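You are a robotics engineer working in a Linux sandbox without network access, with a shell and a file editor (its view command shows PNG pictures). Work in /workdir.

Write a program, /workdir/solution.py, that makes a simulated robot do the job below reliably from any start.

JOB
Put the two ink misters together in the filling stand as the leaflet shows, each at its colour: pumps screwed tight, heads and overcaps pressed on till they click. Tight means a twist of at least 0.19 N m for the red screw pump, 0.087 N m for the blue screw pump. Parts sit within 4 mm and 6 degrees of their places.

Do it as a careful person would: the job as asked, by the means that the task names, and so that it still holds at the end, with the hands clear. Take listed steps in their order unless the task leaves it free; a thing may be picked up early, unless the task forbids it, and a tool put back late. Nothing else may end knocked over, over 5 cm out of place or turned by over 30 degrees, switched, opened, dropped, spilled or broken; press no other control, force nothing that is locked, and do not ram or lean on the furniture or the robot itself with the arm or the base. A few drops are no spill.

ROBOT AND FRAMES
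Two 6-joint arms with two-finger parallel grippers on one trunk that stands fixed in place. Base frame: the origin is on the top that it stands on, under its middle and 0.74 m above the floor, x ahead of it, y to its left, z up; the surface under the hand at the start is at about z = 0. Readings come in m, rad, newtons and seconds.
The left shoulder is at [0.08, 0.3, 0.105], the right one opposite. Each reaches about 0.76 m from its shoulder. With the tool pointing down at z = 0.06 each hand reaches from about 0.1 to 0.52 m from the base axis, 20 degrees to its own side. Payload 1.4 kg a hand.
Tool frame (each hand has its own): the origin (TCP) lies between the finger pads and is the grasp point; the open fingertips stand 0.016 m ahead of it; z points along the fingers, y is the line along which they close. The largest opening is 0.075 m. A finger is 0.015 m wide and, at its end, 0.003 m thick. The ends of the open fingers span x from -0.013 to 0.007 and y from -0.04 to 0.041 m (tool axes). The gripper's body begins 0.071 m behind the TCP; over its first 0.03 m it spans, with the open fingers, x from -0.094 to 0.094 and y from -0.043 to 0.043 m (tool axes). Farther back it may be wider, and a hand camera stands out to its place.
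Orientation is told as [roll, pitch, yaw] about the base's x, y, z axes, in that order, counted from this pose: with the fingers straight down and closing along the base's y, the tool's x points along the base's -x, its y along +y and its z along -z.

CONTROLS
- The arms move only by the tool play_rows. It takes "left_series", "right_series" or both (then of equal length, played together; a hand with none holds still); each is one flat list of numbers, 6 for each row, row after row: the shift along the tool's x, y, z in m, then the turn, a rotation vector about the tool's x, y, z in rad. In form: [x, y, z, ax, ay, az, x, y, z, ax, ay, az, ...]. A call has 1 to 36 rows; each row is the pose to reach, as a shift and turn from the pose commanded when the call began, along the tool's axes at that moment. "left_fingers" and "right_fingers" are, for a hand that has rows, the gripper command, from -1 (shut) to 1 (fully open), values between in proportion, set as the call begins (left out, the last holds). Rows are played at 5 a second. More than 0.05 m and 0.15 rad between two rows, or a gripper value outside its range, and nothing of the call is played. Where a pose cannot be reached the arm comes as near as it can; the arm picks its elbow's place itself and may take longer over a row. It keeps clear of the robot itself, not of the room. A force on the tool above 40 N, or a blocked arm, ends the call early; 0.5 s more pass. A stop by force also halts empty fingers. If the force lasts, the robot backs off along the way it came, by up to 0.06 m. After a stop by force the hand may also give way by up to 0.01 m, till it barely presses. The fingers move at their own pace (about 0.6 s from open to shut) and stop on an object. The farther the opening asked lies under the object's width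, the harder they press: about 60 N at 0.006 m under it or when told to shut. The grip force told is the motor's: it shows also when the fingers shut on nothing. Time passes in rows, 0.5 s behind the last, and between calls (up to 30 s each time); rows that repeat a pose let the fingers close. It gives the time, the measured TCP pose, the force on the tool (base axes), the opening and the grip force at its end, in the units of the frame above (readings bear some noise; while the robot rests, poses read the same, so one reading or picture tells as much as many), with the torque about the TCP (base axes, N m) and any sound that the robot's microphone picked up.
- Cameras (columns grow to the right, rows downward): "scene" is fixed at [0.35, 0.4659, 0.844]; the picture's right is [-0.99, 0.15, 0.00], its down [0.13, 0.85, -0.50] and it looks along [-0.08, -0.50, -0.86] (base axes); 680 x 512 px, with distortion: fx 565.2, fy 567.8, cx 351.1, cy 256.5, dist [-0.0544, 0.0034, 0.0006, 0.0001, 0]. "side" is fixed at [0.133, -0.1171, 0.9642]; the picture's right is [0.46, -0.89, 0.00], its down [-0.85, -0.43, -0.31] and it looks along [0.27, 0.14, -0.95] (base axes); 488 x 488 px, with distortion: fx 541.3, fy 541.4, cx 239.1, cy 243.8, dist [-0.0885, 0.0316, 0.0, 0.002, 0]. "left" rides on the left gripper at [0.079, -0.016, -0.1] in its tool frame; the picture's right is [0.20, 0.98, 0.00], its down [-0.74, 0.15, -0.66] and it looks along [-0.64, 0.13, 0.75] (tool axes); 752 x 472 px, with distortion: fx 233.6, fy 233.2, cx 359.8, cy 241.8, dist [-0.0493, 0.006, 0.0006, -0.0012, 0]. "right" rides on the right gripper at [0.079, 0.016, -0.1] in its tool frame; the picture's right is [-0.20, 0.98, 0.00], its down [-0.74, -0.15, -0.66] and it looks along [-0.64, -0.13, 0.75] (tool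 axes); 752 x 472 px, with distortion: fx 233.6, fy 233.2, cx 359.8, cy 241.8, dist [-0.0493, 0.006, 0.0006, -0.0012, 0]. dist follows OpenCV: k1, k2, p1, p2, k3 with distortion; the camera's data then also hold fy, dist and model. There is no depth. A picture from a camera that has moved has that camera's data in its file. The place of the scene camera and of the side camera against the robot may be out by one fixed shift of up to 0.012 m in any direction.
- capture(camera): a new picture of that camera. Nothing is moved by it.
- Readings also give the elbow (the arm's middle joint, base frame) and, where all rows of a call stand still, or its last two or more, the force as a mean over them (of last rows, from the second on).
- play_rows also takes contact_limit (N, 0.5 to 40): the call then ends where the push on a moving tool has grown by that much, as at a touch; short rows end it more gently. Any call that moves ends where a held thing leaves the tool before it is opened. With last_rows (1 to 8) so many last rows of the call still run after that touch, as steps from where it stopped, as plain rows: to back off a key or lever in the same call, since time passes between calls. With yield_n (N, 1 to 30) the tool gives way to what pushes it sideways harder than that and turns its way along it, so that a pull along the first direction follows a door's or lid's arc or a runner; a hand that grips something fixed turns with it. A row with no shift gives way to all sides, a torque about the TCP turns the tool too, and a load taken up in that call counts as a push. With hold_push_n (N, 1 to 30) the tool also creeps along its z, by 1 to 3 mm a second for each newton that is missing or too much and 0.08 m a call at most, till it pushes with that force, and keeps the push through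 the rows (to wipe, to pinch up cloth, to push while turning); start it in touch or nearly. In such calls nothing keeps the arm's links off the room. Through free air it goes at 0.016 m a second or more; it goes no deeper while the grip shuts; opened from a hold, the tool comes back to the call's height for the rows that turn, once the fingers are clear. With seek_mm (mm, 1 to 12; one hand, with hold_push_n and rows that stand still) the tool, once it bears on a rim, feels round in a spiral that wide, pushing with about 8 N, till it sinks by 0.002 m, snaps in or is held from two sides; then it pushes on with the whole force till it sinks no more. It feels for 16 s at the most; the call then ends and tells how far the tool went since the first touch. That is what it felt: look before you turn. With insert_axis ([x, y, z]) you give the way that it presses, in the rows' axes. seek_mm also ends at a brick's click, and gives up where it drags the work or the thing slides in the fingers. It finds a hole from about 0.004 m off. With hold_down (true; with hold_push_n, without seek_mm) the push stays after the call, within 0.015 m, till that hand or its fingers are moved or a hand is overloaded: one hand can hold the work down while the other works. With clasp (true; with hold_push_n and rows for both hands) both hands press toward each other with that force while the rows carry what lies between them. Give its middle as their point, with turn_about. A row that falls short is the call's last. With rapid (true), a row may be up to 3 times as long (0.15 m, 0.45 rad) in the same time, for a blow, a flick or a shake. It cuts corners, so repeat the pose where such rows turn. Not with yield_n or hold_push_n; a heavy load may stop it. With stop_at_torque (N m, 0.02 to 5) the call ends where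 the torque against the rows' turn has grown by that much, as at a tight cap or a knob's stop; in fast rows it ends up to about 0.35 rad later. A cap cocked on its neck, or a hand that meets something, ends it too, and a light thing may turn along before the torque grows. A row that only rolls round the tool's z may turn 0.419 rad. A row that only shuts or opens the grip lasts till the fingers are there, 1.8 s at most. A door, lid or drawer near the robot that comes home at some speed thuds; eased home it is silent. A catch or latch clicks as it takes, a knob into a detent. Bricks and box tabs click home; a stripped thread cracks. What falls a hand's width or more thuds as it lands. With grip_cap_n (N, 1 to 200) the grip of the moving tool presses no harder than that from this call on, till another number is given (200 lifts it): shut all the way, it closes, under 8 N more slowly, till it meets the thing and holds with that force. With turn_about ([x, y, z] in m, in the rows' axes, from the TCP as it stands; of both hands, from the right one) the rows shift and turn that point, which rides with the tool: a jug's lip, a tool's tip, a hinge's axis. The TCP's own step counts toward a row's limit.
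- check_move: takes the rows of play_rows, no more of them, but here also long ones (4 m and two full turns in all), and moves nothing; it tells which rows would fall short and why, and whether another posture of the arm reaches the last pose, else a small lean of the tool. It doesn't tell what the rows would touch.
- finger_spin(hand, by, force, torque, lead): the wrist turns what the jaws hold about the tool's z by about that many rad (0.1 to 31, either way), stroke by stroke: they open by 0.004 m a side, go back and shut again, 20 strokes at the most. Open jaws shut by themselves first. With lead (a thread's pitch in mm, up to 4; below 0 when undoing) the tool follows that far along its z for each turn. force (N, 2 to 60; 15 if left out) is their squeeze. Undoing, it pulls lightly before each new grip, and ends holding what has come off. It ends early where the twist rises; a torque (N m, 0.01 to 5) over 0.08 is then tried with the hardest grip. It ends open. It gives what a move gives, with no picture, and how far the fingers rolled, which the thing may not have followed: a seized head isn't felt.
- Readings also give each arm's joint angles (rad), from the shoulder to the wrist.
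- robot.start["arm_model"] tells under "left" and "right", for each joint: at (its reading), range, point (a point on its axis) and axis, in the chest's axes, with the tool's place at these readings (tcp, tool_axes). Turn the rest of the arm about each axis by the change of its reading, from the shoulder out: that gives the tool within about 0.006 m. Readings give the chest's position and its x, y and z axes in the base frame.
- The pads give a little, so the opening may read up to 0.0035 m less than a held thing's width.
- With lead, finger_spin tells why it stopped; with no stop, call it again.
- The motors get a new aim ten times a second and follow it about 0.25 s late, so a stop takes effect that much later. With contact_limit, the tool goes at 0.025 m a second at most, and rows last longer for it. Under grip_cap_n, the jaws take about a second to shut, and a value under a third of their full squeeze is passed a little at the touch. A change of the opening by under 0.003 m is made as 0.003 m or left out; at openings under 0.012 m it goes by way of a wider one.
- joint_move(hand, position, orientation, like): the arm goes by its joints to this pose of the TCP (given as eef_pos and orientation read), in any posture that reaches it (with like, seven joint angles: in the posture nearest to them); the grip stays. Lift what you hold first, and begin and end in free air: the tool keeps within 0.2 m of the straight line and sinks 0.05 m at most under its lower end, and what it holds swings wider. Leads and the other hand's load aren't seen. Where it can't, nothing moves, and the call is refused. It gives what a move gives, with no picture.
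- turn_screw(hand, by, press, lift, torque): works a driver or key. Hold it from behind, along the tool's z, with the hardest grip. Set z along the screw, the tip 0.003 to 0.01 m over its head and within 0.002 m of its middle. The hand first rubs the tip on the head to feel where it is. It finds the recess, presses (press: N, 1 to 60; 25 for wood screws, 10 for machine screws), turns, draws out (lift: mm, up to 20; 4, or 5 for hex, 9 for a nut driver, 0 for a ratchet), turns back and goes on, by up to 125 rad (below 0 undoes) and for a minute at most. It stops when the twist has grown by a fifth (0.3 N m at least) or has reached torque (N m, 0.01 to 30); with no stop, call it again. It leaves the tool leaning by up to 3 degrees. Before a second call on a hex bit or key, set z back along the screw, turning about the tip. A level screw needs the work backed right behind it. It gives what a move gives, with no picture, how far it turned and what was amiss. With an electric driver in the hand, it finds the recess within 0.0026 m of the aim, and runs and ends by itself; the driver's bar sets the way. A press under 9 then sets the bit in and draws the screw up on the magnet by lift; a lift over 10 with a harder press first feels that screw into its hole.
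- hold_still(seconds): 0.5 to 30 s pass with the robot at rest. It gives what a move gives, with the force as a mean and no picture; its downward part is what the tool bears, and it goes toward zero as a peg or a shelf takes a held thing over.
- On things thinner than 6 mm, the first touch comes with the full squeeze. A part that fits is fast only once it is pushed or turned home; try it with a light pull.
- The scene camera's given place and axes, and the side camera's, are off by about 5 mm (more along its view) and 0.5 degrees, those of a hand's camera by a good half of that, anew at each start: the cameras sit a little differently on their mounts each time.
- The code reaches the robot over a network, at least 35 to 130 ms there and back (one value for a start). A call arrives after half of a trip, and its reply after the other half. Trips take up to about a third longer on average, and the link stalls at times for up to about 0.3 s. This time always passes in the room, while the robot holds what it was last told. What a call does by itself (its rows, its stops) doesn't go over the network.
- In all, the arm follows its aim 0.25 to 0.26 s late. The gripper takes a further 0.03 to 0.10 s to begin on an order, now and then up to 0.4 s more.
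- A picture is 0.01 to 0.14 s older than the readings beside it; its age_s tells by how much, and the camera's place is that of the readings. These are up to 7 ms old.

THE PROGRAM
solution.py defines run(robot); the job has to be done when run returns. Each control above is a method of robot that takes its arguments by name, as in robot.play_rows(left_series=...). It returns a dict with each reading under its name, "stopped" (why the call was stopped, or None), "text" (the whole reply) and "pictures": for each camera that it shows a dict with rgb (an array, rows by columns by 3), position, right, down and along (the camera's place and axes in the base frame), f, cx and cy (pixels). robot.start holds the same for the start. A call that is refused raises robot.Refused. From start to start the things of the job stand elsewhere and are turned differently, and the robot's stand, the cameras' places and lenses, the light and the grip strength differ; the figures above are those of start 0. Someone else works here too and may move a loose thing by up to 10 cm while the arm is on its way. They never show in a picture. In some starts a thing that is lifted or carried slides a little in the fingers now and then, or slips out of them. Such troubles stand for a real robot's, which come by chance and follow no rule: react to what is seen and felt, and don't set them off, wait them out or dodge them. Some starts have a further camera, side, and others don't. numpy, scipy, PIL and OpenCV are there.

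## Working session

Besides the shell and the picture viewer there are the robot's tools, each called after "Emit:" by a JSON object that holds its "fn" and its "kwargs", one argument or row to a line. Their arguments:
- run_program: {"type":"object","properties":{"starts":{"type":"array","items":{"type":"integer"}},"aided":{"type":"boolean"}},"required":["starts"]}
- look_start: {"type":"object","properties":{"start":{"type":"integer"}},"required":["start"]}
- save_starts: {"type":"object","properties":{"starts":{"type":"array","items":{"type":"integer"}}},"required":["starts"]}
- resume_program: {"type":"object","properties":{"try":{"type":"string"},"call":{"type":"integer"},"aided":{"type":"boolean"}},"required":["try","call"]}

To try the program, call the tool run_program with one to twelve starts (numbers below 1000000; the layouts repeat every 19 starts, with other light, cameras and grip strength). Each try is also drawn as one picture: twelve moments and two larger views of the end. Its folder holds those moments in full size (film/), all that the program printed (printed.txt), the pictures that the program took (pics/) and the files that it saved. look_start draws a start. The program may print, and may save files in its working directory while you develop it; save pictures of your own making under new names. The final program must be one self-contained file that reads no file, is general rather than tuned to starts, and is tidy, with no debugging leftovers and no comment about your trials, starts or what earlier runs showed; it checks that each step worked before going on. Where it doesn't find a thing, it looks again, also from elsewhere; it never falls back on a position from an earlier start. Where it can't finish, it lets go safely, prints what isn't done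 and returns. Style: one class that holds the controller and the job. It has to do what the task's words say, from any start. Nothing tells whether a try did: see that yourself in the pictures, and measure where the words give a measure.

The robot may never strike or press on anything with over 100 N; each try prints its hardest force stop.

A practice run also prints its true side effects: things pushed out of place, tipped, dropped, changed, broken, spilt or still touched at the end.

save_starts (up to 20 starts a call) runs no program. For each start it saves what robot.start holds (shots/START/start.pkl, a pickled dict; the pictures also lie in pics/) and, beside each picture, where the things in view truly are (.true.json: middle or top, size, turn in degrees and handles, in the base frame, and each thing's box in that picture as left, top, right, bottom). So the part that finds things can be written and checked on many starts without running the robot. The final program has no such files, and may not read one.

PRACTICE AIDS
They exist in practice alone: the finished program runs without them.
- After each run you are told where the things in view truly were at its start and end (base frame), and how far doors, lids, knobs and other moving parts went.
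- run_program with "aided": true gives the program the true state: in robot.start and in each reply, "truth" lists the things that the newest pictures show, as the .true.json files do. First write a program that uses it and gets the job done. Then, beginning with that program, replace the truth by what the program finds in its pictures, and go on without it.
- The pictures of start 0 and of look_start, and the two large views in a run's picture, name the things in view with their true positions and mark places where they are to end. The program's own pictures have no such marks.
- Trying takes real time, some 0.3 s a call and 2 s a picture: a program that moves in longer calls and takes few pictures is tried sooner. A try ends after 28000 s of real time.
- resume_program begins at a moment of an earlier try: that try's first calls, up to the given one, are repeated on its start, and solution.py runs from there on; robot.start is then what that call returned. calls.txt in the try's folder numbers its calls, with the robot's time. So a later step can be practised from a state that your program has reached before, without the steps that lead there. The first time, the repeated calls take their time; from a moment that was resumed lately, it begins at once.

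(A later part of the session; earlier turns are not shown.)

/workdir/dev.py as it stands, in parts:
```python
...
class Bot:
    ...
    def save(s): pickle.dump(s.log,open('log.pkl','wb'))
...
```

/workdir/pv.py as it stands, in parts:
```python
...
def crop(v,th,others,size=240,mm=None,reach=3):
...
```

```bash
cd /workdir; sed -n 470,640p src/50_control.py
```

```text
                first, worth = rate(arm, p, r, 0, 0.04, self.obstacles(hand))
                for reach in (0.025, 0.05):
                    q, then = rate(arm, p + reach * ways[k], r, 0, 0.04, self.obstacles(hand, part), wanted=worth > 0)
                    worth = np.minimum(worth, then) * (np.abs(q - first).max(1) < 0.8)
                options.append((worth.max(), hand, worth.argmax()))
            worth, hand, pose = max(options)
            if worth > 0.4:
                part.tried.append(int(k))
                return hand, p[pose], r[pose], 0.05 * ways[k]
        raise RuntimeError(f"there is no room to get at the {name_of(part)}")

    def nudge(self, part):
        """Pushes a part that can't be gripped along its floor with the shut fingertips."""
        if part.kind not in SMALL and part.r[2, 2] > 0.9:
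            raise RuntimeError(f"there is no room to grip the {name_of(part)}")
        hand, p, r, shift = self.choose_nudge(part)
        self.grip(hand, 0, 20)
        self.travel(hand, self.posture(hand, p + 0.04 * UP, r))
        self.arms[hand].low = p[2] + 0.04
        self.place(hand, self.posture(hand, p + 0.035 * UP, r))
        self.confirm(part, self.look(hand), part.t)
        p, r = self.in_arm_frame(self.views[-1], p, r)
        part.missed = self.pictures + 1
        self.place(hand, self.posture(hand, p, r))
        self.glide(hand, p + shift, r, free=False)
        self.withdraw(hand)

    def in_arm_frame(self, view, p, r=np.eye(3)):
        """A pose seen in the view just taken, as the arm's joints would place it."""
        (p0, r0), (p1, r1) = view.tool, self.pose(view.hand)
        return p1 + r1 @ r0.T @ (p - p0), r1 @ r0.T @ r

    def posture(self, hand, p, r):
        q, room = solve_joints(self.arms[hand], p, r)
        if room < 0:
            raise RuntimeError(f"the {hand} arm doesn't reach")
        return q

    def pick(self, part):
        size, plan = PARTS[part.kind], self.choose_grip(part)
        if not plan:
            return self.nudge(part)
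        hand, p, r, self.choice = plan.hand, plan.p, plan.r, (plan.hand, plan.style)
        arm, planned = self.arms[hand], moved(part, part.t, part.r)
        self.grip(hand, plan.opening)
        self.travel(hand, plan.q)
        top = max((piece.points @ part.r[2]).max() for piece in part.pieces) + part.t[2]
        for step in range(6):
            view = self.look(hand)
            self.confirm(part, view, planned.t, step < 2)
            change = part.r @ planned.r.T
            goal = self.in_arm_frame(view, part.t + change @ (p - planned.t), change @ r)
            arm.low, miss = p[2] + size.lift, np.abs((goal[0] - self.pose(hand)[0]) @ r)
            if step == 0:
                self.place(hand, self.posture(hand, goal[0] + min(top + 0.024 - p[2], size.lift) * UP, goal[1]))
            elif (miss < np.array([0.0015, 0.0012, 0.001]) * (1 + step / 4)).all():
                break
            else:
                self.glide(hand, *goal)
        else:
            raise RuntimeError(f"the fingers don't come to the {name_of(part)}")
        self.grip(hand, 0, size.force)
        view = self.look(hand, free=False)
        fit, (p, r) = fit_thing(part, [view], self.around(part, view), resting_doubt(part, 0.001)), view.tool
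        held = self.held = relative(fit, p, r)
        held.hand, held.thing, held.width, held.opening = hand, part, plan.width, plan.opening
        held.patience = len(part.tried) + (-1 if aslant(part) else 1 if part.kind in SMALL else 5)
        self.check_grip()
        square_in_fingers(held)
        posed = carried(held, p, r)
        fit = self.fit_held(posed, view, 1)
        held.seen, held.bias = relative(fit, view.t, view.r), relative(posed, fit.t, fit.r)
        self.take_up()

    def gripping(self):
        return -0.0045 < self.opening(self.held.hand) - self.held.width < 0.0025

    def check_grip(self):
        if not self.gripping():
            raise RuntimeError(f"the {name_of(self.held.thing)} isn't in the grip")

    def fit_held(self, posed, view, play):
        """The held part as a view shows it, given some play to slide down and to turn between the pads."""
        (p, r), axes = view.tool, np.kron(np.eye(2), view.tool[1])
        spread = np.array([0.0004, 0.0002, 0.0004, 0.004, 0.025, 0.004]) * [play, 1, play, 1, play, 1]
        doubt = axes @ np.diag(spread ** 2) @ axes.T + np.diag([0, 0, 0.003 * min(play, 1), 0, 0, 0]) ** 2
        doubt = pivoted(doubt, p + r[:, 2] * PARTS[posed.kind].depth - posed.t)
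        return fit_thing(posed, [view], self.around(self.held.thing, view), doubt, WIDE if play >= 1 else (2,))

    def check_hold(self, view):
        """Looks whether the part has slid in the fingers. The view taken at the grip tells how such a fit errs."""
        self.check_grip()
        held = self.held
        posed = carried(held.seen, view.t, view.r)
        best = self.fit_held(posed, view, 0.1)
        needed = max(best.support + 0.06 + 3 / (best.expected + 1), 0.45)
        for slide, play in ((0, 1), (0.005, 3), (0.012, 3), (0.02, 3)):
            if needed < 0.8:
                fit = self.fit_held(moved(posed, posed.t - slide * UP, posed.r), view, play)
                if fit.support > needed:
                    best, needed = fit, fit.support + 0.03
        held.seen, found = relative(best, view.t, view.r), relative(carried(held.bias, best.t, best.r), *view.tool)
        held.t, held.r = found.t, found.r

    def on_thread(self):
        """Whether the held part is a pump that is down on its bottle."""
        part = carried(self.held, *self.pose(self.held.hand))
        return part.kind == "pump" and np.linalg.norm(part.t - self.home(part).t) < 0.008

    def tug(self):
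        """Lifts the held pump a little. If its bottle comes along, the thread has caught; both are lowered again."""
        hand, bottle = self.held.hand, self.base_of(self.held.thing)
        self.swing(hand, self.held.t, -0.008)
        view = self.look(hand, free=False)
        others, doubt = self.around(bottle, view), resting_doubt(bottle, 0.0004)
        resting, *lifted = (fit_thing(moved(bottle, bottle.t + rise * UP, bottle.r), [view], others, doubt)
                            for rise in (0, 0.005, 0.008))
        caught = favoured(resting, best_fit(lifted)) is not resting
        if caught:
            self.swing(hand, self.held.t, 0.009)
        return caught

    def take_up(self):
        """Draws the hand back with the held part; a pump that has caught its thread is left there."""
        hand, part = self.held.hand, self.held.thing
        if self.on_thread() and self.tug():
            self.release()
            part.t, part.r = self.home(part).t, np.eye(3)
        self.withdraw(hand)

    def release(self):
        """Opens the fingers and notes where the part was let go of."""
        held, self.held = self.held, None
        part = carried(held, *self.pose(held.hand))
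        held.thing.t, held.thing.r = part.t, part.r
        self.grip(held.hand, held.opening)
        self.withdraw(held.hand)

    def lose(self):
        """Lets go of the part where it has to be looked for afterwards."""
        part = self.held.thing
        part.missed, part.facing = self.pictures + 1, part.kind not in SMALL
        self.release()

    def stance_for(self, goals):
        """The best tool pose that brings the held part to one of some poses, each given with its worth."""
        held, options = self.held, []
        style = Record(p=-(held.t @ held.r)[None], r=held.r.T[None], width=np.array([held.width]))
        for posed, onward in goals:
            found = self.grips(held.hand, posed, held.thing, style)
            options += [Record(merit=min(worth, onward) + 0.1 * worth, hand=held.hand, p=p, r=r, opening=opening)
                        for worth, p, r, opening in zip(found.worth, found.p, found.r, found.opening) if worth]
        return self.best_reached(options, PARTS[held.thing.kind].lift)

    def carry(self, stance):
        self.travel(stance.hand, stance.q)
        self.arms[stance.hand].low, self.held.opening = stance.p[2] + PARTS[self.held.thing.kind].lift, stance.opening

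    def set_aside(self):
        """Puts the held part down on the board, so that it can be gripped in a better way."""
        hand, part = self.held.hand, self.held.thing
        stance = self.stance_for(self.detours(part))
        if not stance:
            raise RuntimeError(f"there is no room to put the {name_of(part)} down")
        self.carry(stance)
        self.check_hold(self.look(hand))
        self.place(hand, self.posture(hand, stance.p + 0.02 * UP, stance.r))
        view = self.look(hand)
        self.check_hold(view)
        self.shift(hand, MAT_Z - lowest(carried(self.held, *view.tool)), free=False)
        self.lose()
```

```bash
cd /workdir; sed -n 160,250p runs/061_start46/calls.txt | cut -c1-150; ls runs/061_start46/pics | head -100 | tr '\n' ' '
```

```text
160 382.0 s play_rows
161 383.6 s play_rows
162 388.0 s play_rows
163 388.1 s capture
164 389.7 s play_rows
165 396.4 s play_rows
166 403.2 s play_rows
167 410.0 s play_rows
168 413.3 s play_rows
169 415.3 s play_rows
170 419.4 s play_rows
171 421.2 s play_rows
172 422.8 s play_rows
173 427.0 s play_rows
174 427.1 s capture
175 428.6 s play_rows
176 435.4 s play_rows
177 438.6 s play_rows
178 440.6 s play_rows
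179 444.7 s play_rows
180 446.5 s play_rows
181 448.1 s play_rows
182 452.3 s play_rows
183 452.4 s capture
184 453.9 s play_rows
185 460.7 s play_rows
186 462.9 s play_rows
187 466.9 s play_rows
188 468.6 s play_rows
189 470.4 s play_rows
190 472.1 s play_rows
191 475.7 s play_rows
192 477.3 s play_rows
193 481.5 s play_rows
194 481.6 s capture
195 482.7 s play_rows
196 484.1 s play_rows
197 485.9 s play_rows
198 490.6 s play_rows
199 490.6 s capture
200 493.9 s play_rows
201 493.9 s capture
202 497.0 s play_rows
203 497.1 s capture
204 502.0 s play_rows
205 504.6 s play_rows
206 504.8 s capture
207 507.6 s play_rows
208 507.7 s capture
209 511.3 s play_rows
210 511.3 s capture
211 513.5 s play_rows
212 513.5 s capture
213 516.5 s play_rows
214 516.5 s capture
215 518.7 s play_rows
216 518.8 s capture
217 521.5 s play_rows
218 521.6 s capture
219 523.7 s play_rows
220 523.8 s capture
221 526.1 s play_rows
222 528.7 s play_rows
223 528.8 s capture
224 531.7 s play_rows
225 531.8 s capture
226 535.3 s play_rows
227 535.4 s capture
228 537.5 s play_rows
229 537.6 s capture
230 540.5 s play_rows
231 540.6 s capture
232 542.7 s play_rows
233 542.8 s capture
234 545.5 s play_rows
235 545.6 s capture
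236 547.7 s play_rows
237 547.8 s capture
238 554.1 s play_rows
239 554.2 s capture
240 560.3 s play_rows
241 560.4 s capture
242 565.7 s play_rows
243 565.8 s capture
244 572.3 s play_rows
245 573.9 s play_rows
246 574.0 s capture
247 576.9 s play_rows
248 577.0 s capture
249 580.5 s play_rows
250 580.6 s capture
000_left.json 000_left.png 000_right.json 000_right.png 000_scene.json 000_scene.png 000_side.json 000_side.png 008_left.json 008_left.png 011_left.json 011_left.png 013_left.json 013_left.png 016_left.json 016_left.png 018_left.json 018_left.png 021_left.json 021_left.png 023_left.json 023_left.png 026_left.json 026_left.png 029_right.json 029_right.png 032_right.json 032_right.png 034_right.json 034_right.png 037_right.json 037_right.png 039_right.json 039_right.png 042_right.json 042_right.png 044_right.json 044_right.png 046_right.json 046_right.png 050_right.json 050_right.png 056_right.json 056_right.png 058_right.json 058_right.png 060_right.json 060_right.png 063_right.json 063_right.png 067_right.json 067_right.png 072_right.json 072_right.png 075_right.json 075_right.png 082_right.json 082_right.png 087_left.json 087_left.png 092_left.json 092_left.png 095_left.json 095_left.png 097_left.json 097_left.png 099_left.json 099_left.png 1000_left.json 1000_left.png 1002_left.json 1002_left.png 1004_left.json 1004_left.png 1006_left.json 1006_left.png 1009_right.json 1009_right.png 1011_right.json 1011_right.png 1013_right.json 1013_right.png 1015_right.json 1015_right.png 1017_right.json 1017_right.png 1019_right.json 1019_right.png 1021_right.json 1021_right.png 1023_right.json 1023_right.png 1025_right.json 1025_right.png 1028_left.json 1028_left.png 1031_right.json 1031_right.png 1034_left.json 1034_left.png 
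```

```bash
cd /workdir; cat > /tmp/s.py <<'E'
from PIL import Image, ImageDraw
import sys,os
def sheet(run,ks,out='view/a.png',cols=3,w=600):
    ims=[]
    for k in ks:
        for h in ('left','right'):
            f=f'runs/{run}/pics/{k:03d}_{h}.png'
            if os.path.exists(f):
                im=Image.open(f).convert('RGB'); im=im.resize((w,int(w*im.height/im.width)))
                ImageDraw.Draw(im).text((5,5),f'{k} {h}',fill=(255,255,0)); ims.append(im)
    H=ims[0].height; rows=-(-len(ims)//cols)
    S=Image.new('RGB',(w*cols,H*rows))
    for i,im in enumerate(ims): S.paste(im,((i%cols)*w,(i//cols)*H))
    S.save(out)
if __name__=='__main__':
    sheet(sys.argv[1],[int(a) for a in sys.argv[2:]])
E
cp /tmp/s.py ps.py; python3 ps.py 061_start46 163 174 183 194 199 201 203 206 208
```

```text
(no output)
```

View /workdir/view/a.png

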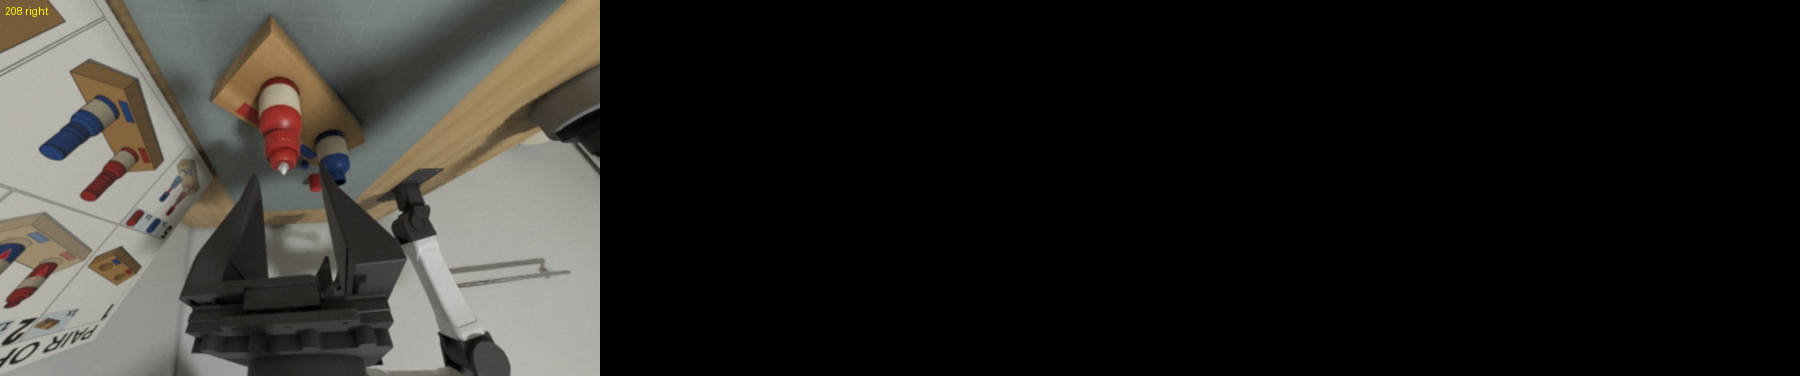

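```bash
cd /workdir; ls runs/061_start46/pics | grep png | sort -n | awk -F_ '$1>100 && $1<420' | tr '\n' ' '; echo; grep capture runs/061_start46/calls.txt | awk '$1>100 && $1<400 {printf "%s ",$1}'
```

```text
103_left.png 106_left.png 110_left.png 112_left.png 119_left.png 124_right.png 129_right.png 131_right.png 133_right.png 137_right.png 143_right.png 145_right.png 146_right.png 151_right.png 153_right.png 158_right.png 161_right.png 164_right.png 175_right.png 185_right.png 195_right.png 208_right.png 218_right.png 230_right.png 235_right.png 238_right.png 240_right.png 243_left.png 245_left.png 247_left.png 249_left.png 251_left.png 253_left.png 256_left.png 258_left.png 261_right.png 263_right.png 265_right.png 267_right.png 269_right.png 271_right.png 273_right.png 275_right.png 278_right.png 280_right.png 282_right.png 285_left.png 287_left.png 289_left.png 291_left.png 294_left.png 296_left.png 298_left.png 300_left.png 303_right.png 305_right.png 307_right.png 309_right.png 311_right.png 313_right.png 315_right.png 317_right.png 321_right.png 327_right.png 329_right.png 331_right.png 334_right.png 339_right.png 343_right.png 346_right.png 351_right.png 353_right.png 359_right.png 361_right.png 364_left.png 366_left.png 368_left.png 370_left.png 373_left.png 375_left.png 377_left.png 379_left.png 381_left.png 383_left.png 386_right.png 388_right.png 390_right.png 392_right.png 394_right.png 396_right.png 398_right.png 400_right.png 403_right.png 406_left.png 409_right.png 412_left.png 414_left.png 416_left.png 418_left.png 
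101 105 107 109 112 117 119 120 124 126 130 133 136 145 154 163 174 183 194 199 201 203 206 208 210 212 214 216 218 220 223 225 227 229 231 233 235 237 239 241 243 246 248 250 252 254 256 258 260 263 265 267 269 271 273 275 277 280 285 287 289 292 297 300 303 307 309 315 317 320 322 324 326 328 330 332 334 336 338 341 343 345 347 349 351 353 355 357 360 363 366 368 370 372 374 376 378 380 383 385 387 389 391 393 395 397 399 
```

```bash
cd /workdir; python3 ps.py 061_start46 185 195 208 218 230 235 238 240 278
```

```text
(no output)
```

View /workdir/view/a.png

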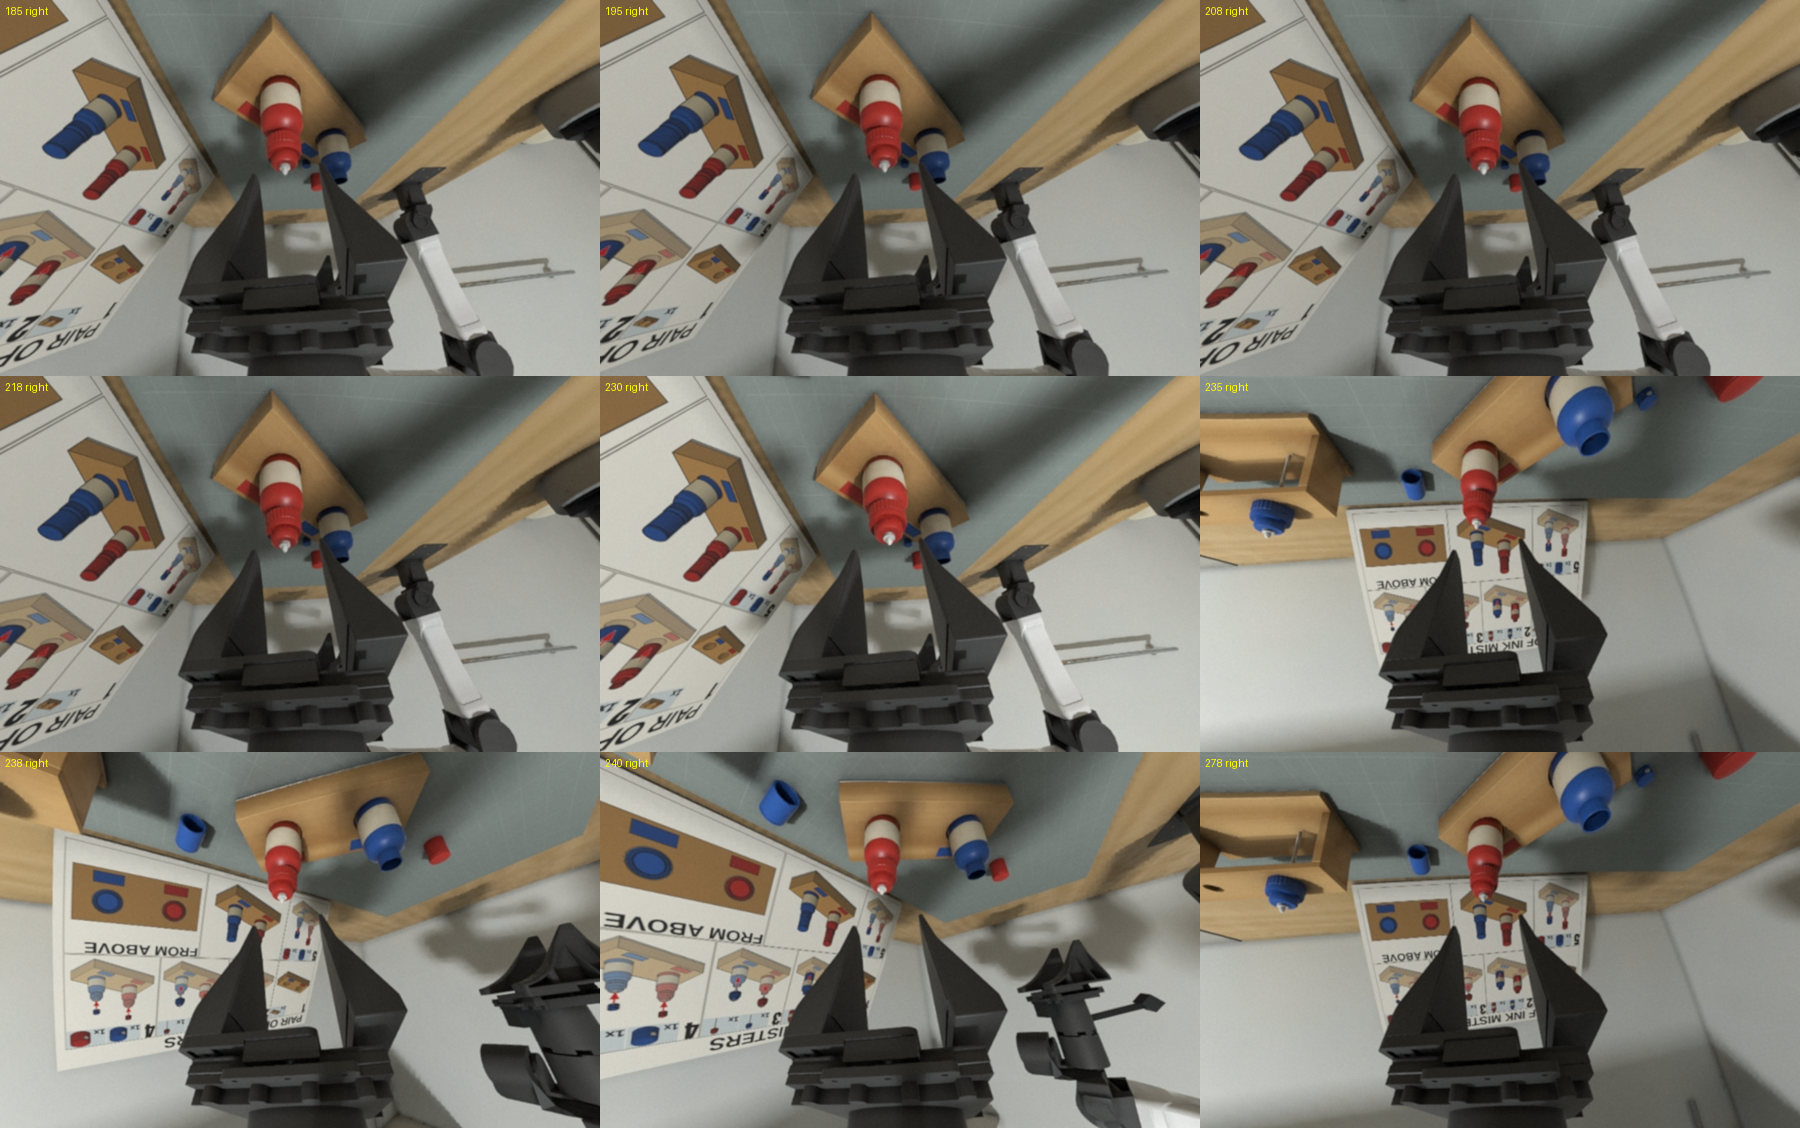

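```bash
cd /workdir; python3 - <<'E'
from PIL import Image
ims=[Image.open(f'runs/061_start46/pics/{k}_right.png').convert('RGB').crop((270,50,430,250)).resize((480,600),Image.LANCZOS) for k in (195,208,218,230)]
S=Image.new('RGB',(1920,600))
for i,im in enumerate(ims): S.paste(im,(480*i,0))
S.save('view/b.png')
E
python3 ps.py 061_start46 321 327 329 331 334 339 343 346 351 353 359 361
```

```text
(no output)
```

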